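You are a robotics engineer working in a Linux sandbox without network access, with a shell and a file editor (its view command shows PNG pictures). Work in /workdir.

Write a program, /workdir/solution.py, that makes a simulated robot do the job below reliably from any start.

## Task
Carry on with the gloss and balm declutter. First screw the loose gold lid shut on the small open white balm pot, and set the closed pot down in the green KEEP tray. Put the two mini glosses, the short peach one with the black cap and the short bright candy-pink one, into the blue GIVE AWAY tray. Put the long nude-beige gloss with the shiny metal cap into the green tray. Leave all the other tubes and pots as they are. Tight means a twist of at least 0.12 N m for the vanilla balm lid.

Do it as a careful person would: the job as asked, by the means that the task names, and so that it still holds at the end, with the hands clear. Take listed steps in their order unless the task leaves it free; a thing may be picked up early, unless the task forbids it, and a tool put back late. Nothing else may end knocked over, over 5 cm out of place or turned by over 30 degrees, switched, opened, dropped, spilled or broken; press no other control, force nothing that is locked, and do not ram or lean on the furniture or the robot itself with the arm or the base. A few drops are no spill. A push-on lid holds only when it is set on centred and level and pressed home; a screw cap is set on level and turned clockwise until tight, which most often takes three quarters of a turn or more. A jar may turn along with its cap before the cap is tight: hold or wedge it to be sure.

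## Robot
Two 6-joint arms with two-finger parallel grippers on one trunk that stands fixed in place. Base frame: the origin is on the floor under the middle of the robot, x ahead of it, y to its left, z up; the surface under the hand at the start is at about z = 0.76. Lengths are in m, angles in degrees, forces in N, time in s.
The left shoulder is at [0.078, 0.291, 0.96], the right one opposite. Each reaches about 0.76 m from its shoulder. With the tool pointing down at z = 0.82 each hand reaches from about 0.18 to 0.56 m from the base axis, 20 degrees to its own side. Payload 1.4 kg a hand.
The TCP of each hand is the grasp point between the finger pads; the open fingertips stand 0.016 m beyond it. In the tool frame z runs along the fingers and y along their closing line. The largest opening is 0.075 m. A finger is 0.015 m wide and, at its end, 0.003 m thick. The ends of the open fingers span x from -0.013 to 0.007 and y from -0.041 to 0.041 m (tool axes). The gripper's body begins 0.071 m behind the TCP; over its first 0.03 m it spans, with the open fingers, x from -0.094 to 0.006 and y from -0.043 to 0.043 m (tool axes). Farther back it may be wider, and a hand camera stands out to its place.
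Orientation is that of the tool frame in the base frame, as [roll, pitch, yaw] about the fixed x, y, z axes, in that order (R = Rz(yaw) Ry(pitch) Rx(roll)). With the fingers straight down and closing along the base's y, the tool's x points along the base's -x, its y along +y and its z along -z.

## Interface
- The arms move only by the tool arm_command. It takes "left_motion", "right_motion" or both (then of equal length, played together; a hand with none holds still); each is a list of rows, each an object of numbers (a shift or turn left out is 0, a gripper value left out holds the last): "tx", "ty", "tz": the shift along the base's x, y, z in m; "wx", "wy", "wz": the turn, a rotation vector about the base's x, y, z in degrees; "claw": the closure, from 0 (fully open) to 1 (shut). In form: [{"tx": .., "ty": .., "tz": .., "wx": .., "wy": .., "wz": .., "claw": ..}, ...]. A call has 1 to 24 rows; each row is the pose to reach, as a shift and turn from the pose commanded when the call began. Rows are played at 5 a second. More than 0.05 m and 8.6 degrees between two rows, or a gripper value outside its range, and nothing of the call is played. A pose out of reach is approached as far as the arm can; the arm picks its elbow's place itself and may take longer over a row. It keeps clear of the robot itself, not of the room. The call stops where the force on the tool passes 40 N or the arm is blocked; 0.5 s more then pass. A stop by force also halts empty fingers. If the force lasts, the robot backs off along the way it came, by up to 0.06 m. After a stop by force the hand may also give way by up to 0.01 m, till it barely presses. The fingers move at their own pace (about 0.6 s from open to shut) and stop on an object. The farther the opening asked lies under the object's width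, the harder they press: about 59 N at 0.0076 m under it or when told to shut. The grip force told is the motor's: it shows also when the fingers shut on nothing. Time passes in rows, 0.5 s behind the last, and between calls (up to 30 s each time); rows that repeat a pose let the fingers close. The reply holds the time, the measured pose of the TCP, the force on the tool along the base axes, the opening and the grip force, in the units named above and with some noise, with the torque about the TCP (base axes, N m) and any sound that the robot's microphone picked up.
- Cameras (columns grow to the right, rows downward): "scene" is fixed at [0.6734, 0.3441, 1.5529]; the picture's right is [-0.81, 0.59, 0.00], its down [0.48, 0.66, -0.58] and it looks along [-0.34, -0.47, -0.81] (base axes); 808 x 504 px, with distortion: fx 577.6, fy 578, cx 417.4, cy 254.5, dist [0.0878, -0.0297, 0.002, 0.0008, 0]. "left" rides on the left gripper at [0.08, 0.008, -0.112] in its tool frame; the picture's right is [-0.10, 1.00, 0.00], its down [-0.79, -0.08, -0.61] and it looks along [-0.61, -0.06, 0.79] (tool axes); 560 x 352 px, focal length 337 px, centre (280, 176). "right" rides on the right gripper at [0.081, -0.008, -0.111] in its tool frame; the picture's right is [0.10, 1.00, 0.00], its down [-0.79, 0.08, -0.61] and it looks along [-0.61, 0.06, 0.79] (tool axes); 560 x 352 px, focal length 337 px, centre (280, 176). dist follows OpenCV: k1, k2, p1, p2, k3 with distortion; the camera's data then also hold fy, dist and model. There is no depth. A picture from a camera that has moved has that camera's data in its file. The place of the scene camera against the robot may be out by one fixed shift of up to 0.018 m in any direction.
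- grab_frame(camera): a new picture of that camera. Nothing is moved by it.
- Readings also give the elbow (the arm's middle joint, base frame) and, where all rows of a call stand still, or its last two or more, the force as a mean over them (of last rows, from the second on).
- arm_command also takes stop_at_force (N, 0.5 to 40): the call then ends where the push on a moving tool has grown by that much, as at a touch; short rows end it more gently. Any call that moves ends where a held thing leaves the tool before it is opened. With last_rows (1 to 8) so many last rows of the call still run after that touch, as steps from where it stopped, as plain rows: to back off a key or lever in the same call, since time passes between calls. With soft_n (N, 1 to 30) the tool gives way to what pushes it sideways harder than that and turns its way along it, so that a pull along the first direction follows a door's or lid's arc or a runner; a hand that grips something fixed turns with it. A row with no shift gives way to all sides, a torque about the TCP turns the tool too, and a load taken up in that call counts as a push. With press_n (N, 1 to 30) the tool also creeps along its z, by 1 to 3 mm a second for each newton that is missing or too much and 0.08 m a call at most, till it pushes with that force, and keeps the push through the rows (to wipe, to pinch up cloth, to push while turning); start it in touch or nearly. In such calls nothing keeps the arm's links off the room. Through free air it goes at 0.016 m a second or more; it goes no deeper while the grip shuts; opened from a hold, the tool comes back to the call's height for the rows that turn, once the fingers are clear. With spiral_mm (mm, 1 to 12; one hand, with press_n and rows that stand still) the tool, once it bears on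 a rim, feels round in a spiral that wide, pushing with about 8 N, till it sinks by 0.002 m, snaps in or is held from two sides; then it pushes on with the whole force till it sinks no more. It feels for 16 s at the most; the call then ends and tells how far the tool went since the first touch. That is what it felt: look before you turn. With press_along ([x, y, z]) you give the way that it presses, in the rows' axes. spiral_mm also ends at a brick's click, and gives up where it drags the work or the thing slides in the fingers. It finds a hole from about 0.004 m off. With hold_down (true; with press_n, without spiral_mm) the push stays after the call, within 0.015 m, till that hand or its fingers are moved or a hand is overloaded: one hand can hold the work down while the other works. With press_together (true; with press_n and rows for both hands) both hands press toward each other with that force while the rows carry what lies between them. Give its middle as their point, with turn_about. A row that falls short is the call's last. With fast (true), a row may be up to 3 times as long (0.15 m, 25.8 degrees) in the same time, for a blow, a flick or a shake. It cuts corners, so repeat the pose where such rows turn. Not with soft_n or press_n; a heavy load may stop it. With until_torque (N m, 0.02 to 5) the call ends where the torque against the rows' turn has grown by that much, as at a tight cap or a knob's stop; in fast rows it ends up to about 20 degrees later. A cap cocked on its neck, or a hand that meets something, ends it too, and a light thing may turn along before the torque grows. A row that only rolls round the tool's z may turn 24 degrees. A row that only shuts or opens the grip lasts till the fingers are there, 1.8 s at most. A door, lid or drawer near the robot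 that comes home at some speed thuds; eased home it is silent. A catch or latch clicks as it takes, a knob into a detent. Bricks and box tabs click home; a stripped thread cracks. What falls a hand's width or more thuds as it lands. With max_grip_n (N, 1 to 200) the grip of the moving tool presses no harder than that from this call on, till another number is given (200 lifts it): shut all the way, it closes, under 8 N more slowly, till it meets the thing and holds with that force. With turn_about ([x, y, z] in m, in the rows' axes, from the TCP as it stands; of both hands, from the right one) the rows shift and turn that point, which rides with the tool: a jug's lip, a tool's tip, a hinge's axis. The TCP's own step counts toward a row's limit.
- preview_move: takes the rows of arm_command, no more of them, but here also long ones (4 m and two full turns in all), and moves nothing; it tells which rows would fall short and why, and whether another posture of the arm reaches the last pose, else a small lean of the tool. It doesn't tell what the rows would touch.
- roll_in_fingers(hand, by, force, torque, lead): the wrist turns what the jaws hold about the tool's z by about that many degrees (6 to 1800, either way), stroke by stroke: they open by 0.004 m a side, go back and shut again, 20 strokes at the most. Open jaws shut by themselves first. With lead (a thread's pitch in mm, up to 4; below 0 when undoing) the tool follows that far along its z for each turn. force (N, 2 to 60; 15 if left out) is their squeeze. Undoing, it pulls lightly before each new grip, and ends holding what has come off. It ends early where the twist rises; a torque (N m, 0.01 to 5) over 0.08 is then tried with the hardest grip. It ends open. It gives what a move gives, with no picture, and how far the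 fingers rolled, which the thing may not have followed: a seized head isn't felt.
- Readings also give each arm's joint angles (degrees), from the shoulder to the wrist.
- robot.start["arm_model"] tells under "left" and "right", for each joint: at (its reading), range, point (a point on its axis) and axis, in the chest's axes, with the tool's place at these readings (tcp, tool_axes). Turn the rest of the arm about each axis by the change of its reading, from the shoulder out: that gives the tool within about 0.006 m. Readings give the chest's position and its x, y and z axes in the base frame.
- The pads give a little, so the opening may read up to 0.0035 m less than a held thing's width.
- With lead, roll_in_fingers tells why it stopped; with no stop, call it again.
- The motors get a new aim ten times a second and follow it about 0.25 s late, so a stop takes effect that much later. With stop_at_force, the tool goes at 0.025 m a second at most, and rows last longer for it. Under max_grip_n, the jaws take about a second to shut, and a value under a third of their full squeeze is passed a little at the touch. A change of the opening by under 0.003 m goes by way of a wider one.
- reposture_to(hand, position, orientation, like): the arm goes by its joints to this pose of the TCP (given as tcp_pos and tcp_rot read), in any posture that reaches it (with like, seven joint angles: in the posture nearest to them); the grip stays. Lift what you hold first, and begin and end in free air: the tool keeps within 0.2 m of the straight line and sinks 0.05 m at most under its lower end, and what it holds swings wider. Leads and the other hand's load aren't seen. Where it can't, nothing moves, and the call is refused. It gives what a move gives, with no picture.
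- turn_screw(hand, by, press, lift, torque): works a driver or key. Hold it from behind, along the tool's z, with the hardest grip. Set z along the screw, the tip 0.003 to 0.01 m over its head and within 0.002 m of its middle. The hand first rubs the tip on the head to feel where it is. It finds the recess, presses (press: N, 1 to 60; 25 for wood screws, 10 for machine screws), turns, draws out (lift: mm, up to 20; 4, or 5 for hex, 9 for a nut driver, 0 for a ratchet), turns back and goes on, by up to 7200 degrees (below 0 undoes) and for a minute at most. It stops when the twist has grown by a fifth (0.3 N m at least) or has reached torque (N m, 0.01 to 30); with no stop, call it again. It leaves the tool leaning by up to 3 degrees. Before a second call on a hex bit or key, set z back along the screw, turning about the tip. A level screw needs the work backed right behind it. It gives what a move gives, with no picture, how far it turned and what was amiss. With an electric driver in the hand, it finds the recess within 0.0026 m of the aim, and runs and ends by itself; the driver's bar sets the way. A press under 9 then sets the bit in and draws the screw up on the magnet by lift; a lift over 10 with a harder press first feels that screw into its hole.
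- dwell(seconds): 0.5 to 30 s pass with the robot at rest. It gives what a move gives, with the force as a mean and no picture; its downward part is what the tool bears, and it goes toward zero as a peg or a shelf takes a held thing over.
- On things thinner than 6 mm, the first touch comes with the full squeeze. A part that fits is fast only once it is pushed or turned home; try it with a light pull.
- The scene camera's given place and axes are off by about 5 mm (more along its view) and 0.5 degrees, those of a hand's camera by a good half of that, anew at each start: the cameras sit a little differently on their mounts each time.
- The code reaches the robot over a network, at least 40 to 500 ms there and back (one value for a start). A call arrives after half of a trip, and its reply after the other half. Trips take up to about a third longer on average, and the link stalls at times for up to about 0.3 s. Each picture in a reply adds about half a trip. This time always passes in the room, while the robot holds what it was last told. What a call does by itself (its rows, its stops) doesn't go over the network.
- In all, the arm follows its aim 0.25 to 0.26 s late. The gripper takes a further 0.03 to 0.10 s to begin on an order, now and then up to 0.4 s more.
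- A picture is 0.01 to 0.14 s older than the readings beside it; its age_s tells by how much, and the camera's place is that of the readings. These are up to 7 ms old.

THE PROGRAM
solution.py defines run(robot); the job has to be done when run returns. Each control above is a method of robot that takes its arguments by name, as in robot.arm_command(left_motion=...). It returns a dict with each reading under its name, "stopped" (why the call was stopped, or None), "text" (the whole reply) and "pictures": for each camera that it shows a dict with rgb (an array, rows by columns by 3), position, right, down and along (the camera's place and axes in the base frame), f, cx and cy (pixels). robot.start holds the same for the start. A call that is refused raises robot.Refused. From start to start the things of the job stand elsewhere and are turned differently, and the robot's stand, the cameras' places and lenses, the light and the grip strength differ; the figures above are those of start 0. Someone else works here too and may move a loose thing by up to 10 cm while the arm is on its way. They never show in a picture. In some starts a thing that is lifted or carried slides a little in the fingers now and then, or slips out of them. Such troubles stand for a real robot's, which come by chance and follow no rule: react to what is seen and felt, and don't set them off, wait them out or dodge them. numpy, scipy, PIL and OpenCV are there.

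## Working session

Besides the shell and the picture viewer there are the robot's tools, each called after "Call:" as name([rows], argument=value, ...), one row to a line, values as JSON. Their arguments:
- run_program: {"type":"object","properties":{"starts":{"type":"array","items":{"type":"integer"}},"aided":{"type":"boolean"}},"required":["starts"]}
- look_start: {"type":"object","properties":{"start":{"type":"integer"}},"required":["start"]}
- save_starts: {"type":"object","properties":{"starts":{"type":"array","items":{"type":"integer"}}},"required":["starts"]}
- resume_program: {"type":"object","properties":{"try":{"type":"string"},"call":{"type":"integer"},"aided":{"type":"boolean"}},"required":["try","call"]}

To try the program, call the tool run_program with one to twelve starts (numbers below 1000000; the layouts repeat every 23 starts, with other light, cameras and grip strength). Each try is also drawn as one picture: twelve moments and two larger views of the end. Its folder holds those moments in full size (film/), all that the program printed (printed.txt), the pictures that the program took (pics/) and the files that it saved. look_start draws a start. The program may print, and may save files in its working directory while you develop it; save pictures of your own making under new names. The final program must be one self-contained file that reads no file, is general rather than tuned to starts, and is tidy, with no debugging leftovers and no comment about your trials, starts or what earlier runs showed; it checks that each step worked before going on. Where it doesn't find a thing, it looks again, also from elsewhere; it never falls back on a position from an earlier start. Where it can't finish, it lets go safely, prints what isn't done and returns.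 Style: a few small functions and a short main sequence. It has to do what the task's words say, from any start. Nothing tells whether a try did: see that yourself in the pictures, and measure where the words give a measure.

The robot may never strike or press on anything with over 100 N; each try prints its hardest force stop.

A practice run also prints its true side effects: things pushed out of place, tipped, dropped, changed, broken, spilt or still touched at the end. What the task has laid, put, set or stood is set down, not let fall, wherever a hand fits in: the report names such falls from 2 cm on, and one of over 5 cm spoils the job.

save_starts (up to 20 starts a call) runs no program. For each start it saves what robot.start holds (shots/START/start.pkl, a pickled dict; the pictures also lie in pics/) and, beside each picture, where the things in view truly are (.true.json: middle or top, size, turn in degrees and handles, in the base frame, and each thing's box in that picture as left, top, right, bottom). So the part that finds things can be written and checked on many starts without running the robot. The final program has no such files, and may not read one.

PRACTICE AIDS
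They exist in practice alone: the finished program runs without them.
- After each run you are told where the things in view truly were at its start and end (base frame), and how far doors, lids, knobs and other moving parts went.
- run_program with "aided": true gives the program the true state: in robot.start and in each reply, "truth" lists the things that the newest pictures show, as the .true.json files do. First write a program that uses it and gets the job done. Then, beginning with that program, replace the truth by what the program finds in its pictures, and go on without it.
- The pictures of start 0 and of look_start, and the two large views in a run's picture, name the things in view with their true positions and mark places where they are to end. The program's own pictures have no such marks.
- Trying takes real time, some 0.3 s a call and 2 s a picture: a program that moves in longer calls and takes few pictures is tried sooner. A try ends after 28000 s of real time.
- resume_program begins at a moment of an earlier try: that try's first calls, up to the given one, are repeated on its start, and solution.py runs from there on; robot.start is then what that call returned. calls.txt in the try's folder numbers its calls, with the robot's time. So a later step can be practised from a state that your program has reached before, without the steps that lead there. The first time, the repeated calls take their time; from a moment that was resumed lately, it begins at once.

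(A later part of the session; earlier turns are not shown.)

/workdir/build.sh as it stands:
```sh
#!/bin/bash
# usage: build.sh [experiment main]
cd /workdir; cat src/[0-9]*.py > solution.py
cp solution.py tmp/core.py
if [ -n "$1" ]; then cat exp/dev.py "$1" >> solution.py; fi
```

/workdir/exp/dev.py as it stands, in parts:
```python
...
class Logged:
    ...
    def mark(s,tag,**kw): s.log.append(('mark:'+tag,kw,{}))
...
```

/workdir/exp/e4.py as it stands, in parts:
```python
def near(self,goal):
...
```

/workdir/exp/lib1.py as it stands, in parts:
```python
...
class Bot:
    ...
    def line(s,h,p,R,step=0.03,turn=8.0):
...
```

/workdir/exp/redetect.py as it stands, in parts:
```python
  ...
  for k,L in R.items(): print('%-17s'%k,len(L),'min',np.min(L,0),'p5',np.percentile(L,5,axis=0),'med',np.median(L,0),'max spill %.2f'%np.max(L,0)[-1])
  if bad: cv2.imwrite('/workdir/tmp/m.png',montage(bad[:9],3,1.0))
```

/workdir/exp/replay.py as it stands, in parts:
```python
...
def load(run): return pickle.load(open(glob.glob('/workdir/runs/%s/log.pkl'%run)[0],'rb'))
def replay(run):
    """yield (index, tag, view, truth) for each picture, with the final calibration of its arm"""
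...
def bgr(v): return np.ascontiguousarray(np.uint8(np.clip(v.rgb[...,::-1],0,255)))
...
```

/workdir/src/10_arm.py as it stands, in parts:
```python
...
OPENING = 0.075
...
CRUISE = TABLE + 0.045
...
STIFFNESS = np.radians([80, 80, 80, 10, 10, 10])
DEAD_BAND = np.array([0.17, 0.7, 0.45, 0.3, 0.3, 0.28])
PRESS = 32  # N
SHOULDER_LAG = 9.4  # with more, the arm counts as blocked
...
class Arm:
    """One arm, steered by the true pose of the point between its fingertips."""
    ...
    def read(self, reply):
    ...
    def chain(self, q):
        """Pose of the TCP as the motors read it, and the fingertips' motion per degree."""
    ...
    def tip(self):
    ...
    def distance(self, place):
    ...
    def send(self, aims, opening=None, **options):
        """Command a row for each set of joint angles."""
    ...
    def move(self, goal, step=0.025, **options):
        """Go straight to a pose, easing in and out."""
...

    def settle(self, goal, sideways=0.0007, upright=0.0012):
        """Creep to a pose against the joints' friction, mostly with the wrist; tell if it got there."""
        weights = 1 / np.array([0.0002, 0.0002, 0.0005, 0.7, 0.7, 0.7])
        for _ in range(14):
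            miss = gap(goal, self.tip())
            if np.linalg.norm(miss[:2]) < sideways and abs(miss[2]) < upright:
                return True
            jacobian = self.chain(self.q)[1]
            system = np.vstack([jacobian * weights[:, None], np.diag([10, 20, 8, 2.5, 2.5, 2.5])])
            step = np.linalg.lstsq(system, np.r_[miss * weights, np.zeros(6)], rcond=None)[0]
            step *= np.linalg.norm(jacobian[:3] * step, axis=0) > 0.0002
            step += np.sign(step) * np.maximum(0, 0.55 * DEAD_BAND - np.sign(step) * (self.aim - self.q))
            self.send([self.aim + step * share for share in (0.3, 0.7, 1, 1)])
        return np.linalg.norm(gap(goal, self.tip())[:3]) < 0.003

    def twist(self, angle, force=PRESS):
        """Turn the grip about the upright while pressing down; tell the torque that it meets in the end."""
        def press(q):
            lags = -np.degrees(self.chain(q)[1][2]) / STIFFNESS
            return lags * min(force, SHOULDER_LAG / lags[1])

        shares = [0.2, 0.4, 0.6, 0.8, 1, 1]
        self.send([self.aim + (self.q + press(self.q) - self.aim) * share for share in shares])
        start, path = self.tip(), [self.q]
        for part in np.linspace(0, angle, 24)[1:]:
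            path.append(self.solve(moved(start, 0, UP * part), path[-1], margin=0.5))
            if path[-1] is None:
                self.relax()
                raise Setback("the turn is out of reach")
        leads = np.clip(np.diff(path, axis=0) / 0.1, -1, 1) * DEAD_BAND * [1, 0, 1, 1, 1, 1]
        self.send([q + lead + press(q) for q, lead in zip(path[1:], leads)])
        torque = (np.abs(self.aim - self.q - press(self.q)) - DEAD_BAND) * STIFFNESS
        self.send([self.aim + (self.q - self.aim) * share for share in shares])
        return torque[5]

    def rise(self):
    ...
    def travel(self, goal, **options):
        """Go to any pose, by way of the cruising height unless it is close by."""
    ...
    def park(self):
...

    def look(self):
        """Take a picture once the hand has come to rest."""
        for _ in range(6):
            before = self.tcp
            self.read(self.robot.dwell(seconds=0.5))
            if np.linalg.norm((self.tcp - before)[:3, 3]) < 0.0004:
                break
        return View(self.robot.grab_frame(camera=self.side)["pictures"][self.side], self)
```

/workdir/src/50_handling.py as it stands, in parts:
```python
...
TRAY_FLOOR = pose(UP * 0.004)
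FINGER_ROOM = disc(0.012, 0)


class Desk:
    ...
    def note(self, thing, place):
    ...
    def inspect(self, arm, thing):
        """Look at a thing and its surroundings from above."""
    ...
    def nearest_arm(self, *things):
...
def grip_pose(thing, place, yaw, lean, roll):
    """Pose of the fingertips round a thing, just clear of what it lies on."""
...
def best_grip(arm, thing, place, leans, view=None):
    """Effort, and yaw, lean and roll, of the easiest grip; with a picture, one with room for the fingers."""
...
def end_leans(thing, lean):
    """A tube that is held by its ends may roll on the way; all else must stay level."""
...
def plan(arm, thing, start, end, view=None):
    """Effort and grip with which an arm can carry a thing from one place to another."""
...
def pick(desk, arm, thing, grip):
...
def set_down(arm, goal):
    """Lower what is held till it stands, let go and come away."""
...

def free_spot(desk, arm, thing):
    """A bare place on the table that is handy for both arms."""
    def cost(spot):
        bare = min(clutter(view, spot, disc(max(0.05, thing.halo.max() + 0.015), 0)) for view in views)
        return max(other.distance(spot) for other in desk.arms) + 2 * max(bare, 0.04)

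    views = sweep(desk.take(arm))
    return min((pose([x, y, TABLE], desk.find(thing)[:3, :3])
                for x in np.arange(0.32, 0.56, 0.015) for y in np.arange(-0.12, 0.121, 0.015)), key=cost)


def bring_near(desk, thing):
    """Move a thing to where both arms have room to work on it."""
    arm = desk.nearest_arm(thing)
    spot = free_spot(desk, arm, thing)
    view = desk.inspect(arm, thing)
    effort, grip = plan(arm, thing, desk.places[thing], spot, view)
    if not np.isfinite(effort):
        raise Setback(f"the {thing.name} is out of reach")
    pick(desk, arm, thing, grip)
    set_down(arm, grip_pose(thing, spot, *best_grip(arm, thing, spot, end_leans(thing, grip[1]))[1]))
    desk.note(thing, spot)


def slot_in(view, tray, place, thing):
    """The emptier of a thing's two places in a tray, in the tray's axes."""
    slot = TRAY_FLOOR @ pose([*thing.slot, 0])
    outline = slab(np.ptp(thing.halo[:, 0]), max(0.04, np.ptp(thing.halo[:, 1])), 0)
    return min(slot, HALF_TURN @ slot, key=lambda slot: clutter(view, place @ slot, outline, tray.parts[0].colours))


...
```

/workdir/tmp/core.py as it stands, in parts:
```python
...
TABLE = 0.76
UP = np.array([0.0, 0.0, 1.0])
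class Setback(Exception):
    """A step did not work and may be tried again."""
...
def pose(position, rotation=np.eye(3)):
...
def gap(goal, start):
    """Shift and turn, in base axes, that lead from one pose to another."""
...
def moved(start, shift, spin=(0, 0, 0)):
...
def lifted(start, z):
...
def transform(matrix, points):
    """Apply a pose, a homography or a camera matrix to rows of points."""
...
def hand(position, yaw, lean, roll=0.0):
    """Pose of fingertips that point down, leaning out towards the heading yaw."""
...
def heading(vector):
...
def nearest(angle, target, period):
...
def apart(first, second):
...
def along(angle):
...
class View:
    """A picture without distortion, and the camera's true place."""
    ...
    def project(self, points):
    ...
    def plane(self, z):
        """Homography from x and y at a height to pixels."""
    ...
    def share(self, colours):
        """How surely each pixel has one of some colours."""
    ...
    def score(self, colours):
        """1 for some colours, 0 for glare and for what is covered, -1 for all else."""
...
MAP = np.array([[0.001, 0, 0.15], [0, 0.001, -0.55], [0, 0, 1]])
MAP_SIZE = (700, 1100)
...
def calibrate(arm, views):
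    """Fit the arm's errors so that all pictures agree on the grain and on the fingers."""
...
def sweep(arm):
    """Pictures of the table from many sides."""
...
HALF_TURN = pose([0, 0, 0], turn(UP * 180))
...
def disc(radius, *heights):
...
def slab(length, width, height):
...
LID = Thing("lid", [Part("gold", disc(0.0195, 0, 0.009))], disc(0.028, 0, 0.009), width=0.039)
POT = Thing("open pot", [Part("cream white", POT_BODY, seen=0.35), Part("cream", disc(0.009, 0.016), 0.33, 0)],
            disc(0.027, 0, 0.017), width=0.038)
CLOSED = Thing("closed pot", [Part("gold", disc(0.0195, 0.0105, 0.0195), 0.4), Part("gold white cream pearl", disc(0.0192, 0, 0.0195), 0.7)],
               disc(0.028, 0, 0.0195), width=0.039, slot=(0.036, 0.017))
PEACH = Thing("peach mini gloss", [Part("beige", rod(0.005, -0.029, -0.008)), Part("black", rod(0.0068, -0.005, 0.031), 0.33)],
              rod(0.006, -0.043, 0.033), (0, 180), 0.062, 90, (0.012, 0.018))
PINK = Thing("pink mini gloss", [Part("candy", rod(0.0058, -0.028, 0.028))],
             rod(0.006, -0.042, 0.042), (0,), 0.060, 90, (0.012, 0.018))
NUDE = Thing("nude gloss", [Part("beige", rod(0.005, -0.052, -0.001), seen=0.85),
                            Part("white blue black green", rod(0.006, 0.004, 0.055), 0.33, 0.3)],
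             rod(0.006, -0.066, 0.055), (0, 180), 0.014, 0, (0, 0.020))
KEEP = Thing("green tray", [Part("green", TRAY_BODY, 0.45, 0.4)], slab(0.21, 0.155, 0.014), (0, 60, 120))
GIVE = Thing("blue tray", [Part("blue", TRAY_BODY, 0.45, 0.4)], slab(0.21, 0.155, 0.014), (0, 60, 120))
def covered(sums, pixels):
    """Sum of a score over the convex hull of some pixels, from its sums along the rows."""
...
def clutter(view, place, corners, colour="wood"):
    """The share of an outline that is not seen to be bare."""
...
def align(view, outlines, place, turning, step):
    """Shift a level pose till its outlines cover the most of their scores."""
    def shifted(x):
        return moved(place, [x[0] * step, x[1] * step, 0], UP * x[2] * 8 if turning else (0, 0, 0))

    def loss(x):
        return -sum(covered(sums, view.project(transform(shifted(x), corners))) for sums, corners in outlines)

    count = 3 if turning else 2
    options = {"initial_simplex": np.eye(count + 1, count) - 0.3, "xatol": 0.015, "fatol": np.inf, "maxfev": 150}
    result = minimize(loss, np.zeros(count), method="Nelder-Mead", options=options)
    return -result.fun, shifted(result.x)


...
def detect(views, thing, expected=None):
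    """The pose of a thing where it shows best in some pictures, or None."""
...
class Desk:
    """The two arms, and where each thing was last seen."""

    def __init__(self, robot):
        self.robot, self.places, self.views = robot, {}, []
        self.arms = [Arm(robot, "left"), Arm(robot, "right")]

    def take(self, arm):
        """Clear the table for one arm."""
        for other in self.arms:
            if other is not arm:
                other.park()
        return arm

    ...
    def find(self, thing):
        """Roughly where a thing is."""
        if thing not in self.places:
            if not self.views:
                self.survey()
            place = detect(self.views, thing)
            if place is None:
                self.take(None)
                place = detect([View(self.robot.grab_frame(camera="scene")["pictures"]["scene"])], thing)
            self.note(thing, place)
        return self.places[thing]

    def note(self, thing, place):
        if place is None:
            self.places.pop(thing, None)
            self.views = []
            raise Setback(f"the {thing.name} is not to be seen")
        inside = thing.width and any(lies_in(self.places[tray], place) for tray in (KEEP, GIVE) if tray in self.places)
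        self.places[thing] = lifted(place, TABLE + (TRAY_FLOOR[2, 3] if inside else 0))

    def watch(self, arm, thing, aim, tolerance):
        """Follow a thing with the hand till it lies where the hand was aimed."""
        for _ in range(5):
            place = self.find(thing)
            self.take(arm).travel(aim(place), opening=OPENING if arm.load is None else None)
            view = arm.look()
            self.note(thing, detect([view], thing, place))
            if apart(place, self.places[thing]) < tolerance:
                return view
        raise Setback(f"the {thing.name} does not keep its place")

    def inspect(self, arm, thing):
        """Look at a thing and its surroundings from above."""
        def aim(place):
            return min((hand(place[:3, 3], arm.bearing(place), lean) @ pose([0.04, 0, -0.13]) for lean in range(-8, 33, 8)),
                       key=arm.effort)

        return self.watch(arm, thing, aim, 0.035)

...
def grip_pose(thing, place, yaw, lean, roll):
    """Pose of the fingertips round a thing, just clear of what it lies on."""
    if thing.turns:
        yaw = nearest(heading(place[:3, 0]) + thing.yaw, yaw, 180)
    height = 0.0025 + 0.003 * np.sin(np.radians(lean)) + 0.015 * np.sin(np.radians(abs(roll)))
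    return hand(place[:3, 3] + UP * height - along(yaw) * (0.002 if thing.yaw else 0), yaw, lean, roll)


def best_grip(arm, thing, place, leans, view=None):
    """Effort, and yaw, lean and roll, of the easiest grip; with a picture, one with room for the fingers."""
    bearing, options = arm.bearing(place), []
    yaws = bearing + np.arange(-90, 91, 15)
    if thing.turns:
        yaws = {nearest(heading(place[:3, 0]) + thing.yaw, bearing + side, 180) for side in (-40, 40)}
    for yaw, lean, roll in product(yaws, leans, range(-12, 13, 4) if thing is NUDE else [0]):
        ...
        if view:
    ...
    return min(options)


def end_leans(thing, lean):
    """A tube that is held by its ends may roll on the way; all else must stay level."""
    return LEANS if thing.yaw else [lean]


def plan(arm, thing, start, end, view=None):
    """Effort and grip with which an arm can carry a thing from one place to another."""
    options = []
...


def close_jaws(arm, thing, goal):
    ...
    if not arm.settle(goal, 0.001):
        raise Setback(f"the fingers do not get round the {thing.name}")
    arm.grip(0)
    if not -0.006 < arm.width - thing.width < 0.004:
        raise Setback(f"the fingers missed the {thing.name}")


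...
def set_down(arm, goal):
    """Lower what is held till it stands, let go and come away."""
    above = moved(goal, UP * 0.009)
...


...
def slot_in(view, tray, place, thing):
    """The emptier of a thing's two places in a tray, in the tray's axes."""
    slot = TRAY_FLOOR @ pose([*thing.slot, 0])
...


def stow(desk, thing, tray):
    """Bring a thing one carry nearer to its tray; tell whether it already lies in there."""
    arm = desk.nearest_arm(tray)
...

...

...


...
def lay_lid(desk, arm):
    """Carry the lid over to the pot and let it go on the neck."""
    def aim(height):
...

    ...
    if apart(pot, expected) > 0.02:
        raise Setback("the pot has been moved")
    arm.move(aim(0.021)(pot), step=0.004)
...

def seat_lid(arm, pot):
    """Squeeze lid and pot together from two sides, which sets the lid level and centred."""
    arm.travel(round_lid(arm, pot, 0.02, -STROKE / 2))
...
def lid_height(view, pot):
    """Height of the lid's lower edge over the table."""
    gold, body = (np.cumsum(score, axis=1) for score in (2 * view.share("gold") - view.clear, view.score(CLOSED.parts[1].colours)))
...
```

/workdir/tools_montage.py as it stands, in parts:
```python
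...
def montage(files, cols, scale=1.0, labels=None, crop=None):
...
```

Call:
run_program(starts=[13], aided=true)

```text
start 13: the program ran to its end; ended at 1472 s after 562 calls; force stops 0; side effects: none; picture: runs/025_start13/film.png
truly, at the start (base frame, m): vanilla balm pot middle [0.478, 0.041, 0.768], turned -144.0 degrees; keep tray top [0.331, -0.088, 0.764], turned 104.0 degrees; peach mini lip gloss middle [0.59, 0.163, 0.767], turned -39.0 degrees; give away tray middle [0.352, 0.268, 0.774], turned -90.0 degrees; pink mini lip gloss middle [0.601, 0.154, 0.766], turned -39.0 degrees; nude lip gloss middle [0.529, -0.165, 0.767], turned -174.0 degrees; keep tray middle [0.331, -0.088, 0.774], turned 104.0 degrees; vanilla balm lid middle [0.52, -0.04, 0.764], turned -90.0 degrees; nude lip gloss wand middle [0.531, -0.184, 0.767], turned -174.0 degrees; peach mini lip gloss wand middle [0.6, 0.175, 0.767], turned -39.0 degrees; dusty rose lip gloss middle [0.619, 0.153, 0.767], turned -40.0 degrees; pink mini lip gloss wand middle [0.609, 0.163, 0.766], turned -39.0 degrees; plum lip gloss middle [0.627, 0.139, 0.767], turned -40.0 degrees; pearl lip oil middle [0.636, 0.108, 0.769], turned -40.0 degrees; slim lilac lip gloss middle [0.641, 0.136, 0.765], turned -41.0 degrees; dusty rose lip gloss wand middle [0.63, 0.166, 0.767], turned -40.0 degrees
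truly, at the end (base frame, m): vanilla balm pot middle [0.478, 0.041, 0.768], turned -144.0 degrees; keep tray top [0.331, -0.088, 0.764], turned 104.0 degrees; peach mini lip gloss middle [0.59, 0.163, 0.767], turned -39.0 degrees; give away tray middle [0.352, 0.268, 0.774], turned -90.0 degrees; pink mini lip gloss middle [0.601, 0.154, 0.766], turned -39.0 degrees; nude lip gloss middle [0.529, -0.165, 0.767], turned -174.0 degrees; keep tray middle [0.331, -0.088, 0.774], turned 104.0 degrees; vanilla balm lid middle [0.52, -0.04, 0.764], turned -90.0 degrees; slim cherry lipstick middle [0.62, -0.046, 0.766], turned -22.0 degrees; slim cherry lipstick cap middle [0.638, -0.001, 0.766], turned -22.0 degrees; pearl lip oil middle [0.636, 0.108, 0.769], turned -40.0 degrees; plum lip gloss middle [0.627, 0.139, 0.767], turned -40.0 degrees; dusty rose lip gloss middle [0.619, 0.153, 0.767], turned -40.0 degrees; slim lilac lip gloss middle [0.641, 0.136, 0.765], turned -41.0 degrees; coral lip gloss wand middle [0.619, -0.163, 0.767], turned -4.0 degrees; clear lip gloss middle [0.604, -0.152, 0.767], turned 176.0 degrees
F3 row 2 steps farther than a row can; noth
F3 row 2 steps farther than a row can; noth
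F3 row 2 steps farther than a row can; noth
F3 row 2 steps farther than a row can; noth
F3 row 2 steps farther than a row can; noth
left [66, 64, 70, 67, 65, 73] G [6 3 6 4 5 0] xy0.6 z0.7; H [1 5 2 6 3 2] xy0.8 z1.1; F2 [10  2 14  0  0 10] xy0.5 z3.2; F3 [0] xy0.4 z0.0; F2r [14  3  5  5 14 14] xy2.4 z5.6;
F3 row 2 steps farther than a row can; noth
F3 row 2 steps farther than a row can; noth
F3 row 2 steps farther than a row can; noth
F3 row 2 steps farther than a row can; noth
F3 row 2 steps farther than a row can; noth
F3 row 2 steps farther than a row can; noth
CRASH IndexError('too many indices for array: array is 1-dimensional, but 2 were indexed') [('run', 929), ('run', 988)]
```

```bash
cd /workdir/exp && python3 - <<'E'
from replay import *
log=load('025_start13'); c={}; line={}
for n,kw,r in log:
    if n=='arm_command':
        m=kw.get('left_motion') or kw.get('right_motion'); s='left' if 'left_motion' in kw else 'right'; c[len(m)]=c.get(len(m),0)+1
    if n=='dwell' and kw['seconds']==1.5:
        for k in(4,5):
            if k in c: line.setdefault((s,k),[]).append(c[k])
        c={}
print(line)
E
```

```text
{('left', 4): [6, 3, 6, 4, 5], ('left', 5): [1, 5, 2, 6, 3, 2], ('right', 4): [6, 7, 5, 3, 1, 10], ('right', 5): [9, 4, 13, 3, 4, 9]}
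```

```bash
cd /workdir && python3 - <<'E'
p='src/10_arm.py'; s=open(p).read()
a=s.index('    def settle('); b=s.index('    def twist(')
s=s[:a]+'''    def settle(self, goal, sideways=0.0007, upright=0.0012):
        """Creep to a pose against the joints' friction, mostly with the wrist; tell if it got near."""
        def there():
            miss = gap(goal, self.tip())
            return np.linalg.norm(miss[:2]) < sideways and abs(miss[2]) < upright

        weights = 1 / np.array([0.0002, 0.0002, 0.0005, 0.7, 0.7, 0.7])
        for gain in np.geomspace(1, 0.5, 16):
            if there():
                self.rest()
            if there():
                return True
            jacobian = self.chain(self.q)[1]
            system = np.vstack([jacobian * weights[:, None], np.diag([10, 20, 8, 2.5, 2.5, 2.5])])
            step = np.linalg.lstsq(system, np.r_[gap(goal, self.tip()) * weights, np.zeros(6)], rcond=None)[0]
            step *= gain * (np.linalg.norm(jacobian[:3] * step, axis=0) > 0.0002)
            step += np.sign(step) * np.maximum(0, 0.55 * gain * DEAD_BAND - np.sign(step) * (self.aim - self.q))
            self.send([self.aim + step * share for share in (0.3, 0.7, 1, 1)])
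        return np.linalg.norm(gap(goal, self.tip())[:3]) < 0.003

'''+s[b:]
a=s.index('    def look(')
s=s[:a]+'''    def rest(self):
        """Wait till the hand no longer sways."""
        for _ in range(6):
            before = self.tcp
            self.read(self.robot.dwell(seconds=0.5))
            if np.linalg.norm((self.tcp - before)[:3, 3]) < 0.0004:
                return

    def look(self):
        self.rest()
        return View(self.robot.grab_frame(camera=self.side)["pictures"][self.side], self)


'''
s=s.replace('PRESS = 32  # N','PRESS = 35  # N')
open(p,'w').write(s)

p='src/50_handling.py'; s=open(p).read()
a=s.index('def free_spot('); b=s.index('def slot_in(')
s=s[:a]+'''def room_map(views):
    """How far round each cell of the map the table is seen to be bare."""
    bare = np.max([cv2.warpPerspective(view.share("wood"), view.plane(TABLE) @ MAP, MAP_SIZE, flags=cv2.WARP_INVERSE_MAP)
                   for view in views], axis=0)
    return cv2.distanceTransform(cv2.medianBlur(np.uint8(bare > 0.5), 7), cv2.DIST_L2, 5) * MAP[0, 0]


def free_spot(desk, thing, arm, carrier):
    """A bare place on the table, as near to an arm as the carrier can bring a thing."""
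    def cost(spot):
        column, row = np.int32(transform(np.linalg.inv(MAP), spot[:2, 3]))
        spare = room[row, column] - thing.halo.max()
        return (100 * max(0, 0.025 - spare) + 8 * max(0, 0.05 - spare) + 20 * max(0, carrier.distance(spot) - 0.5)
                + 8 * max(0, arm.distance(spot) - CLOSE_BY) + 3 * max(0, 0.33 - arm.distance(spot)) + apart(spot, place))

    place = desk.find(thing)
    desk.survey()
    room = room_map(desk.views)
    return min((pose([x, y, TABLE], place[:3, :3]) for x in np.arange(0.28, 0.56, 0.01) for y in np.arange(-0.3, 0.301, 0.01)), key=cost)


def bring_near(desk, thing, arm):
    """Carry a thing to, or towards, a place where an arm has room to work on it."""
    carrier = arm if arm.distance(desk.find(thing)) < 0.54 else desk.nearest_arm(thing)
    spot = free_spot(desk, thing, arm, carrier)
    view = desk.inspect(carrier, thing)
    effort, grip = plan(carrier, thing, desk.places[thing], spot, view)
    if not np.isfinite(effort):
        raise Setback(f"the {thing.name} is out of reach")
    pick(desk, carrier, thing, grip)
    set_down(carrier, grip_pose(thing, spot, *best_grip(carrier, thing, spot, end_leans(thing, grip[1]))[1]))
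    desk.note(thing, spot)


'''+s[b:]
s=s.replace('''        bring_near(desk, thing)
''','''        bring_near(desk, thing, desk.nearest_arm(tray))
''').replace('FINGER_ROOM = disc(0.012, 0)\n','FINGER_ROOM = disc(0.012, 0)\nCLOSE_BY = 0.37  # up to here an arm can press with its whole force\n')
open(p,'w').write(s)
E
./build.sh; cd exp; cat > rooms.py <<'E'
from replay import *
tiles=[]
for run in sys.argv[1:]:
    R=replay(run); views=[v for i,tag,v,T in R][:18]; T=R[17][3]
    room=room_map(views)
    class D:
        def find(s,t): return pose([*T['vanilla balm pot']['centre'][:2],TABLE])
        def survey(s): pass
    d=D(); d.views=views; L,Rt=views[0].arm,views[-1].arm
    car=Rt if Rt.distance(d.find(0))<0.54 else min((L,Rt),key=lambda a:a.distance(d.find(0)))
    spot=free_spot(d,POT,Rt,car)
    im=np.median([cv2.warpPerspective(bgr(v),v.plane(TABLE)@MAP,MAP_SIZE,flags=cv2.WARP_INVERSE_MAP) for v in views[9:10]],0).astype(np.uint8)
    im=np.maximum(im,cv2.warpPerspective(bgr(views[0]),views[0].plane(TABLE)@MAP,MAP_SIZE,flags=cv2.WARP_INVERSE_MAP))
    im[room==0]=im[room==0]//2+[100,0,0]
    for p,c in((spot,(0,255,0)),(d.find(0),(0,0,255))): cv2.circle(im,tuple(map(int,transform(np.linalg.inv(MAP),p[:2,3]))),45,c,3)
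    im=np.ascontiguousarray(im[:,:560].transpose(1,0,2)[::-1,::-1]); cv2.putText(im,'%s %s %.2f'%(run,car.side,Rt.distance(spot)),(5,40),0,1.3,(0,255,255),3)
    tiles.append(cv2.resize(im,None,fx=0.45,fy=0.45,interpolation=cv2.INTER_AREA))
cv2.imwrite('/workdir/tmp/m.png',montage(tiles,3,1.0))
E
python3 rooms.py 022_start9 022_start13 020_start16 020_start3 017_start0 017_start2 016_start6 016_start11 016_start8
```

```text
Traceback (most recent call last):
  File "/workdir/exp/rooms.py", line 10, in <module>
    car=Rt if Rt.distance(d.find(0))<0.54 else min((L,Rt),key=lambda a:a.distance(d.find(0)))
                                               ~~~^^^^^^^^^^^^^^^^^^^^^^^^^^^^^^^^^^^^^^^^^^^
  File "/workdir/exp/rooms.py", line 10, in <lambda>
    car=Rt if Rt.distance(d.find(0))<0.54 else min((L,Rt),key=lambda a:a.distance(d.find(0)))
                                                                       ^^^^^^^^^^
AttributeError: 'NoneType' object has no attribute 'distance'
```

View /workdir/tmp/m.png

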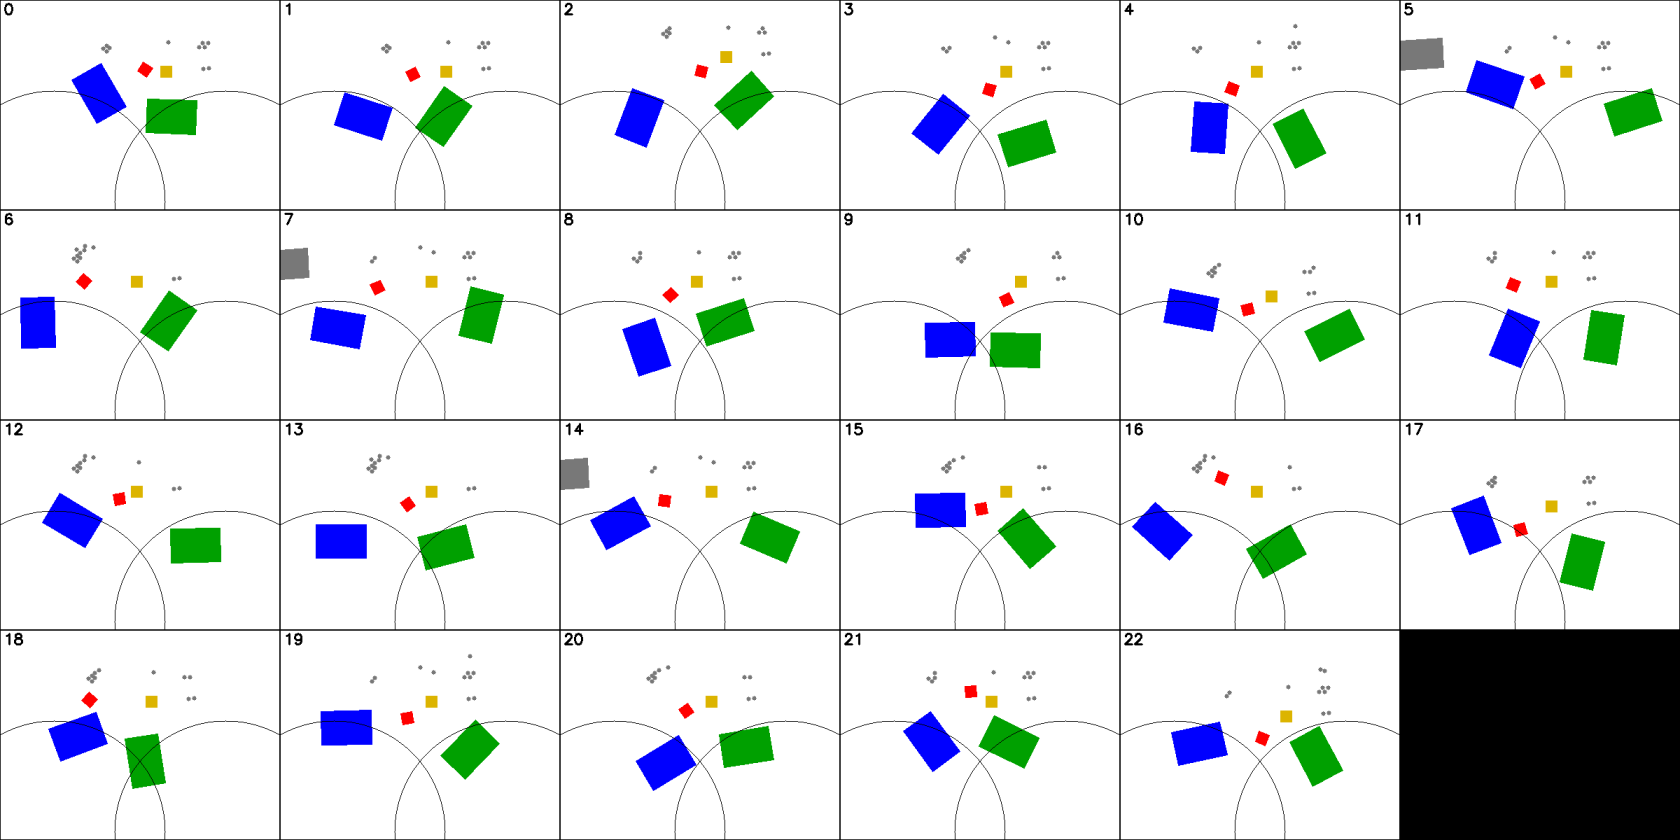

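```bash
cd /workdir/exp && sed -i 's/R=replay(run); views/R=[x for x in replay(run) if x[2].arm]; views/; s/L,Rt=views\[0\].arm,views\[-1\].arm/L,Rt=sorted({v.arm for v in views},key=lambda a:a.side)/' rooms.py && python3 rooms.py 022_start9 022_start13 020_start16 020_start3 017_start0 017_start2 016_start6 016_start11 016_start8 && echo ok
```

```text
ok
```

View /workdir/tmp/m.png

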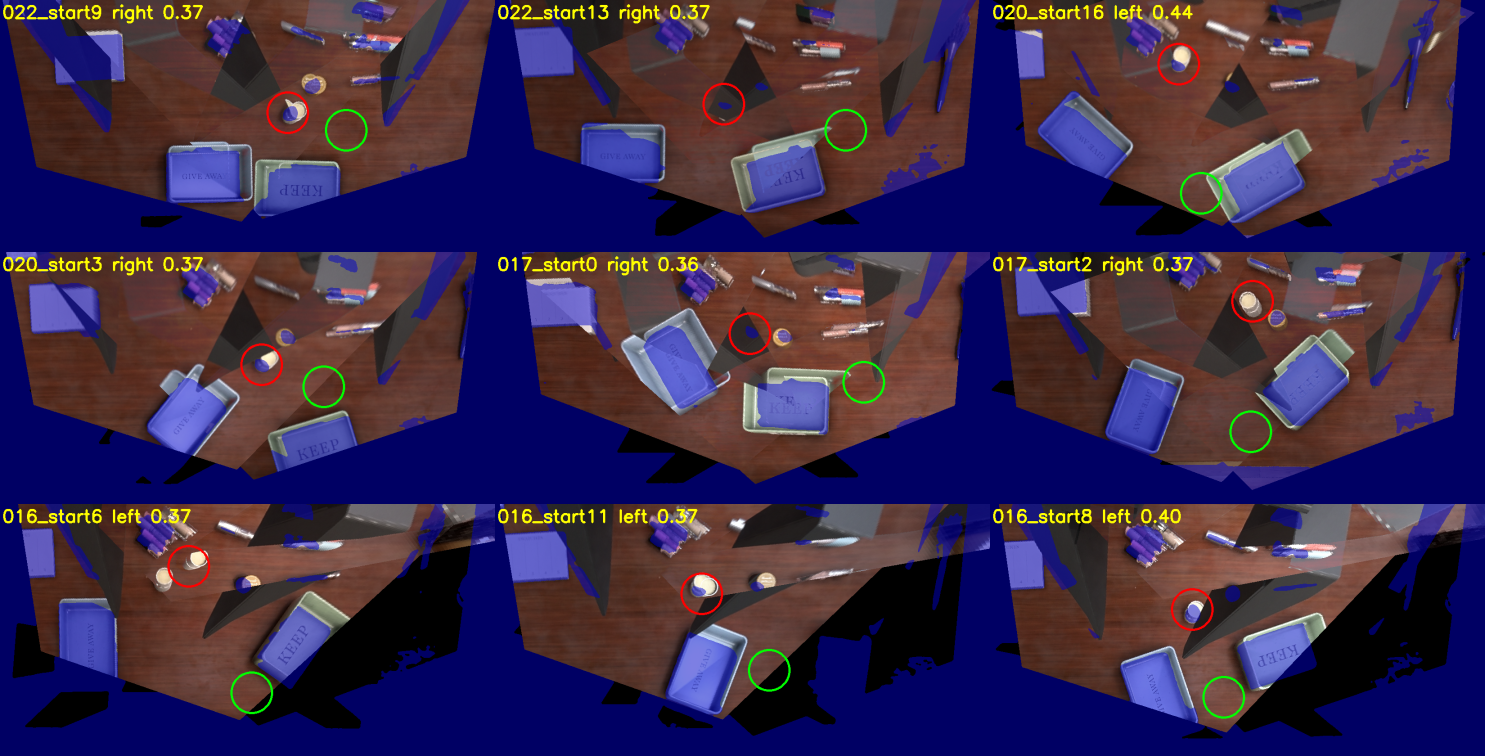

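```bash
cd /workdir && cat > src/50_handling.py <<'E'
# ---------------------------------------------------------------- handling things

LEANS = range(0, 41, 4)
TRAY_FLOOR = pose(UP * 0.004)
FINGER_ROOM = disc(0.012, 0)
CLOSE_BY = 0.37  # up to here an arm can press with its whole force


class Desk:
    """The two arms, and where each thing was last seen."""

    def __init__(self, robot):
        self.robot, self.places, self.views = robot, {}, []
        self.arms = [Arm(robot, "left"), Arm(robot, "right")]

    def take(self, arm):
        """Clear the table for one arm."""
        for other in self.arms:
            if other is not arm:
                other.park()
        return arm

    def survey(self):
        """Pictures of the whole table, taken anew after any setback."""
        if not self.views:
            for arm in self.arms:
                views = sweep(self.take(arm))
                if not arm.error.any():
                    calibrate(arm, views)
                self.views += views
        return self.views

    def find(self, thing):
        """Roughly where a thing is."""
        if thing not in self.places:
            place = detect(self.survey(), thing)
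            if place is None:
                self.take(None)
                place = detect([View(self.robot.grab_frame(camera="scene")["pictures"]["scene"])], thing)
            self.note(thing, place)
        return self.places[thing]

    def note(self, thing, place):
        if place is None:
            self.places.pop(thing, None)
            raise Setback(f"the {thing.name} is not to be seen")
        inside = thing.width and any(lies_in(self.places[tray], place) for tray in (KEEP, GIVE) if tray in self.places)
        self.places[thing] = lifted(place, TABLE + (TRAY_FLOOR[2, 3] if inside else 0))

    def watch(self, arm, thing, aim, tolerance):
        """Follow a thing with the hand till it lies where the hand was aimed."""
        for _ in range(5):
            place = self.find(thing)
            self.take(arm).travel(aim(place), opening=OPENING if arm.load is None else None)
            view = arm.look()
            self.note(thing, detect([view], thing, place))
            if apart(place, self.places[thing]) < tolerance:
                return view
        raise Setback(f"the {thing.name} does not keep its place")

    def inspect(self, arm, thing):
        """Look at a thing and its surroundings from above."""
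        return self.watch(arm, thing, lambda place: overhead(arm, place), 0.035)

    def nearest_arm(self, *things):
        return min(self.arms, key=lambda arm: max(arm.distance(self.find(thing)) for thing in things))


def overhead(arm, place):
    return min((hand(place[:3, 3], arm.bearing(place), lean) @ pose([0.04, 0, -0.13]) for lean in range(-8, 33, 8)), key=arm.effort)


def lies_in(tray, place):
    return (np.abs((np.linalg.inv(tray) @ place)[:2, 3]) < [0.078, 0.05]).all()


def grip_pose(thing, place, yaw, lean, roll):
    """Pose of the fingertips round a thing, just clear of what it lies on."""
    if thing.turns:
        yaw = nearest(heading(place[:3, 0]) + thing.yaw, yaw, 180)
    height = 0.0025 + 0.003 * np.sin(np.radians(lean)) + 0.015 * np.sin(np.radians(abs(roll)))
    return hand(place[:3, 3] + UP * height - along(yaw) * (0.002 if thing.yaw else 0), yaw, lean, roll)


def best_grip(arm, thing, place, leans, view=None):
    """Effort, and yaw, lean and roll, of the easiest grip; with a picture, one with room for the fingers."""
    bearing, options = arm.bearing(place), []
    yaws = bearing + np.arange(-90, 91, 15)
    if thing.turns:
        yaws = {nearest(heading(place[:3, 0]) + thing.yaw, bearing + side, 180) for side in (-40, 40)}
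    for yaw, lean, roll in product(yaws, leans, range(-12, 13, 4) if thing is NUDE else [0]):
        effort = arm.effort(grip_pose(thing, place, yaw, lean, roll))
        if view:
            effort += sum(40 * clutter(view, moved(place, along(yaw + side) * (thing.width / 2 + 0.012)), FINGER_ROOM)
                          for side in (-90, 90))
        options.append((effort, (yaw, lean, roll)))
    return min(options)


def end_leans(thing, lean):
    """A tube that is held by its ends may roll on the way; all else must stay level."""
    return LEANS if thing.yaw else [lean]


def plan(arm, thing, start, end, view=None):
    """Effort and grip with which an arm can carry a thing from one place to another."""
    options = []
    for lean in LEANS:
        effort, grip = best_grip(arm, thing, start, [lean], view)
        if np.isfinite(effort):
            effort += best_grip(arm, thing, end, end_leans(thing, lean))[0]
        options.append((effort, grip))
    return min(options)


def end_pose(arm, thing, place, grip):
    """Pose of the fingertips that stands a held thing in a place."""
    return grip_pose(thing, place, *best_grip(arm, thing, place, end_leans(thing, grip[1]))[1])


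def close_jaws(arm, thing, goal):
    """Creep the last bit round a thing and grip it."""
    arm.move(goal, step=0.003)
    if not arm.settle(goal, 0.001):
        raise Setback(f"the fingers do not get round the {thing.name}")
    arm.grip(0)
    if not -0.006 < arm.width - thing.width < 0.004:
        raise Setback(f"the fingers missed the {thing.name}")
    arm.origin = arm.tip()


def pick(desk, arm, thing, grip):
    def aim(height):
        return lambda place: moved(grip_pose(thing, place, *grip), UP * height)

    desk.watch(arm, thing, aim(0.04), 0.012)
    desk.watch(arm, thing, aim(0.024), 0.005)
    goal = aim(0)(desk.places[thing])
    above = goal @ pose([0, 0, -0.009])
    arm.move(above, step=0.004, opening=thing.width + 0.018)
    arm.settle(above, 0.0012, 0.002)
    close_jaws(arm, thing, goal)
    arm.load = transform(np.linalg.inv(arm.tip()) @ desk.places[thing], 1.1 * np.vstack([part.corners for part in thing.parts]))
    arm.rise()


def let_go(arm):
    arm.load = arm.origin = None
    arm.grip(arm.width + 0.016)


def set_down(arm, goal):
    """Lower what is held till it stands, let go and come away."""
    above = moved(goal, UP * 0.009)
    arm.travel(above)
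    arm.settle(above, 0.002, 0.002)
    arm.move(goal, step=0.003)
    let_go(arm)
    arm.rise()


def room_map(views):
    """How far round each cell of the map most pictures show the bare table."""
    def flat(view, image):
        return cv2.warpPerspective(image, view.plane(TABLE) @ MAP, MAP_SIZE, flags=cv2.WARP_INVERSE_MAP)

    bare = sum(flat(view, view.share("wood") - 0.6 * view.clear) for view in views) > 0
    return cv2.distanceTransform(cv2.medianBlur(np.uint8(bare), 5), cv2.DIST_L2, 5) * MAP[0, 0]


def free_spot(desk, thing, arm, carrier):
    """A bare place on the table, as near to an arm as the carrier can bring a thing."""
    def cost(spot):
        column, row = np.int32(transform(np.linalg.inv(MAP), spot[:2, 3]))
        spare = room[row, column] - thing.halo.max()
        return (50 * max(0, 0.02 - spare) + 6 * max(0, 0.045 - spare) + 20 * max(0, carrier.distance(spot) - 0.5)
                + 8 * max(0, arm.distance(spot) - CLOSE_BY) + 3 * max(0, 0.33 - arm.distance(spot)) + apart(spot, place))

    place, room = desk.find(thing), room_map(desk.survey())
    spot = min((pose([x, y, TABLE], place[:3, :3]) for x in np.arange(0.3, 0.56, 0.01) for y in np.arange(-0.3, 0.301, 0.01)), key=cost)
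    desk.take(carrier).travel(overhead(carrier, spot), opening=OPENING)
    if clutter(carrier.look(), spot, disc(thing.halo.max() + 0.015, 0)) > 0.2:
        raise Setback("the chosen spot is no longer free")
    return spot


def bring_near(desk, thing, arm):
    """Carry a thing to, or towards, a place where an arm has room to work on it."""
    carrier = arm if arm.distance(desk.find(thing)) < 0.54 else desk.nearest_arm(thing)
    spot = free_spot(desk, thing, arm, carrier)
    view = desk.inspect(carrier, thing)
    effort, grip = plan(carrier, thing, desk.places[thing], spot, view)
    if not np.isfinite(effort):
        raise Setback(f"the {thing.name} is out of reach")
    pick(desk, carrier, thing, grip)
    set_down(carrier, end_pose(carrier, thing, spot, grip))
    desk.note(thing, spot)


def slot_in(view, tray, place, thing):
    """The emptier of a thing's two places in a tray, in the tray's axes."""
    slot = TRAY_FLOOR @ pose([*thing.slot, 0])
    outline = slab(np.ptp(thing.halo[:, 0]), max(0.04, np.ptp(thing.halo[:, 1])), 0)
    return min(slot, HALF_TURN @ slot, key=lambda slot: clutter(view, place @ slot, outline, tray.parts[0].colours))


def stow(desk, thing, tray):
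    """Bring a thing one carry nearer to its tray; tell whether it already lies in there."""
    arm = desk.nearest_arm(tray)
    view = desk.inspect(arm, tray)
    seen = detect([view], thing, desk.places.get(thing))
    if seen is not None and lies_in(desk.places[tray], seen):
        return True
    slot = slot_in(view, tray, desk.places[tray], thing)
    arm = min(desk.arms, key=lambda arm: plan(arm, thing, desk.find(thing), desk.places[tray] @ slot)[0])
    view = desk.inspect(arm, thing)
    effort, grip = plan(arm, thing, desk.places[thing], desk.places[tray] @ slot, view)
    if not np.isfinite(effort):
        bring_near(desk, thing, desk.nearest_arm(tray))
        return False
    pick(desk, arm, thing, grip)
    desk.watch(arm, tray, lambda place: lifted(end_pose(arm, thing, place @ slot, grip), CRUISE), 0.015)
    set_down(arm, end_pose(arm, thing, desk.places[tray] @ slot, grip))
    desk.note(thing, desk.places[tray] @ slot)
    return False


E
cat > src/60_lid.py <<'E'
# ---------------------------------------------------------------- the lid

# Angle and pressing force of the strokes: four run the lid down, the short ones tighten it.
STROKES = [(90, 22)] * 4 + [(40, 35)] * 5
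TIGHT = 0.15  # N m, with a margin
SHUT = 0.0112  # the lid's lower edge is higher till it is screwed down


def round_lid(arm, pot, height, yaw):
    return hand(pot[:3, 3] + UP * height, arm.bearing(pot) + yaw, 8)


def lay_lid(desk, arm):
    """Carry the lid over to the pot and let it go on the neck."""
    def aim(height):
        return lambda place: end_pose(arm, LID, moved(place, UP * height), grip)

    view, expected = desk.inspect(arm, LID), desk.find(POT)
    grip = plan(arm, LID, desk.places[LID], expected, view)[1]
    pick(desk, arm, LID, grip)
    desk.watch(arm, POT, aim(0.042), 0.004)
    pot = desk.places[POT]
    if apart(pot, expected) > 0.02:
        raise Setback("the pot has been moved")
    arm.move(aim(0.021)(pot), step=0.004)
    arm.settle(aim(0.021)(pot))
    arm.move(aim(0.015)(pot), step=0.003)
    del desk.places[LID], desk.places[POT]
    desk.note(CLOSED, pot)
    let_go(arm)
    arm.rise()


def seat_lid(arm, pot):
    """Squeeze lid and pot together from two sides, which sets the lid level and centred."""
    arm.travel(round_lid(arm, pot, 0.024, -45))
    for yaw in (-45, 45):
        goal = round_lid(arm, pot, 0.005, yaw)
        arm.move(goal, step=0.004)
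        arm.settle(goal, 0.002, 0.0015)
        arm.grip(0)
        arm.grip(LID.width + 0.016)


def lid_height(view, pot):
    """Height of the lid's lower edge over the table."""
    gold, body = (np.cumsum(score, axis=1) for score in (2 * view.share("gold") - view.clear, view.score(CLOSED.parts[1].colours)))

    def loss(x):
        return -sum(covered(sums, view.project(disc(0.0195, low, x[2] + 0.009) + pot[:3, 3] + [*x[:2], 0]))
                    for sums, low in [(gold, x[2]), (body, 0)])

    options = {"initial_simplex": 0.012 * UP + 0.002 * (np.eye(4, 3) - 0.3), "xatol": 5e-5, "fatol": np.inf}
    return minimize(loss, np.zeros(3), method="Nelder-Mead", options=options).x[2]


def stroke(desk, arm, angle, force):
    """Turn the lid clockwise, pressing the pot to the table; tell the torque and how high the lid stood."""
    arm.move(round_lid(arm, desk.places[CLOSED], 0.0155, angle / 2), step=0.004)
    view = arm.look()
    desk.note(CLOSED, detect([view], CLOSED, desk.places[CLOSED]))
    close_jaws(arm, LID, round_lid(arm, desk.places[CLOSED], 0.0155, angle / 2))
    torque = arm.twist(-angle, force)
    desk.note(CLOSED, pose(arm.tip()[:3, 3]))
    let_go(arm)
    return torque, lid_height(view, desk.places[CLOSED])


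def close_pot(desk):
    """Bring the pot one step nearer to being shut; tell whether its lid is tight."""
    if CLOSED not in desk.places:
        desk.find(POT)
        arm = desk.nearest_arm(LID)
        bring_near(desk, POT, arm)
        if arm.distance(desk.places[POT]) > CLOSE_BY + 0.03:
            return False
        lay_lid(desk, arm)
    arm = desk.take(desk.nearest_arm(CLOSED))
    seat_lid(arm, desk.places[CLOSED])
    firm = 0
    for angle, force in STROKES:
        torque, height = stroke(desk, arm, angle, force)
        firm += force == STROKES[-1][1] and torque > TIGHT and 0.006 < height < SHUT
        if firm == 2:
            break
    arm.rise()
    return firm == 2


E
cat > src/70_main.py <<'E'
# ---------------------------------------------------------------- the job

ATTEMPTS = 8
STOWING = [(CLOSED, KEEP), (PEACH, GIVE), (PINK, GIVE), (NUDE, KEEP)]


def recover(desk):
    """Put back what a hand still holds, and come clear of the table."""
    desk.views = []
    for arm in desk.arms:
        if arm.origin is not None and arm.width > 0.005:
            with suppress(Setback):
                set_down(arm, arm.origin)
        if not arm.parked:
            with suppress(Setback):
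                let_go(arm)
                arm.rise()


def achieve(step, desk, *things):
    """Repeat a step till it finds its work done."""
    for _ in range(ATTEMPTS):
        try:
            if step(desk, *things):
                return True
        except Setback as setback:
            print("Trying again:", setback)
            recover(desk)
    return False


def run(robot):
    desk = Desk(robot)
    if not achieve(close_pot, desk):
        print("Not done: the lid is not tight on the balm pot.")
    stowed = [job for job in STOWING if achieve(stow, desk, *job)]
    for thing, tray in STOWING:
        if (thing, tray) not in stowed or not achieve(stow, desk, thing, tray):
            print(f"Not done: the {thing.name} is not in the {tray.name}.")
    with suppress(Setback):
        desk.take(None)
E
python3 - <<'E'
p='/workdir/src/10_arm.py'; s=open(p).read()
s=s.replace('PRESS = 35  # N\n','').replace('def twist(self, angle, force=PRESS)','def twist(self, angle, force)')
s=s.replace('''        torque = (np.abs(self.aim - self.q - press(self.q)) - DEAD_BAND) * STIFFNESS
''','''        torque = -np.sign(angle) * self.reply[self.side + "_torque"][2]
''').replace('return torque[5]','return torque')
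open(p,'w').write(s)
E
cat > exp/full.py <<'E'
def rel():
    T=ROBOT.truth
    return (T['vanilla balm pot']['yaw']-T['vanilla balm lid']['yaw'])%360 if T else 0
OUT=[]
_twist=Arm.twist
def twist(self,angle,force):
    z=self.tip()[2,3]-TABLE; r0=rel(); t=_twist(self,angle,force); r=[x for x in ROBOT.log if x[0]=='arm_command'][-2][2]
    OUT.append('r%d z%.1f F%.0f T%.2f'%(r0,1000*z,r[self.side+'_force'][2],t)); return t
Arm.twist=twist
_lh=lid_height
def lid_height(v,p):
    h=_lh(v,p); OUT.append('h%.1f|'%(1000*h)); return h
_pick=pick
def pick(desk,arm,thing,grip):
    OUT.append('[%d %s %s %d]'%(ROBOT.n,thing.name.split()[0],arm.side[0],grip[1])); ROBOT.mark('pick',thing=thing.name); _pick(desk,arm,thing,grip)
_recover=recover
def recover(desk):
    OUT.append('[%d !]'%ROBOT.n); _recover(desk)
_run=run
@logged
def run(robot):
    try: _run(robot)
    finally: print(*OUT,'r%d'%rel())
E
./build.sh exp/full.py && python3 -c "import solution" && cd exp && python3 - <<'E'
s=open('rooms.py').read().replace("def survey(s): pass","def survey(s): return s.views\n        def take(s,a): return s\n        def travel(s,*a,**k): pass").replace("    spot=free_spot","    core.clutter=lambda *a:0; car.look=lambda:0\n    spot=free_spot")
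open('rooms.py','w').write(s)
E
python3 rooms.py 022_start9 022_start13 020_start16 020_start3 017_start0 017_start2 && echo ok
```

```text
ok
```

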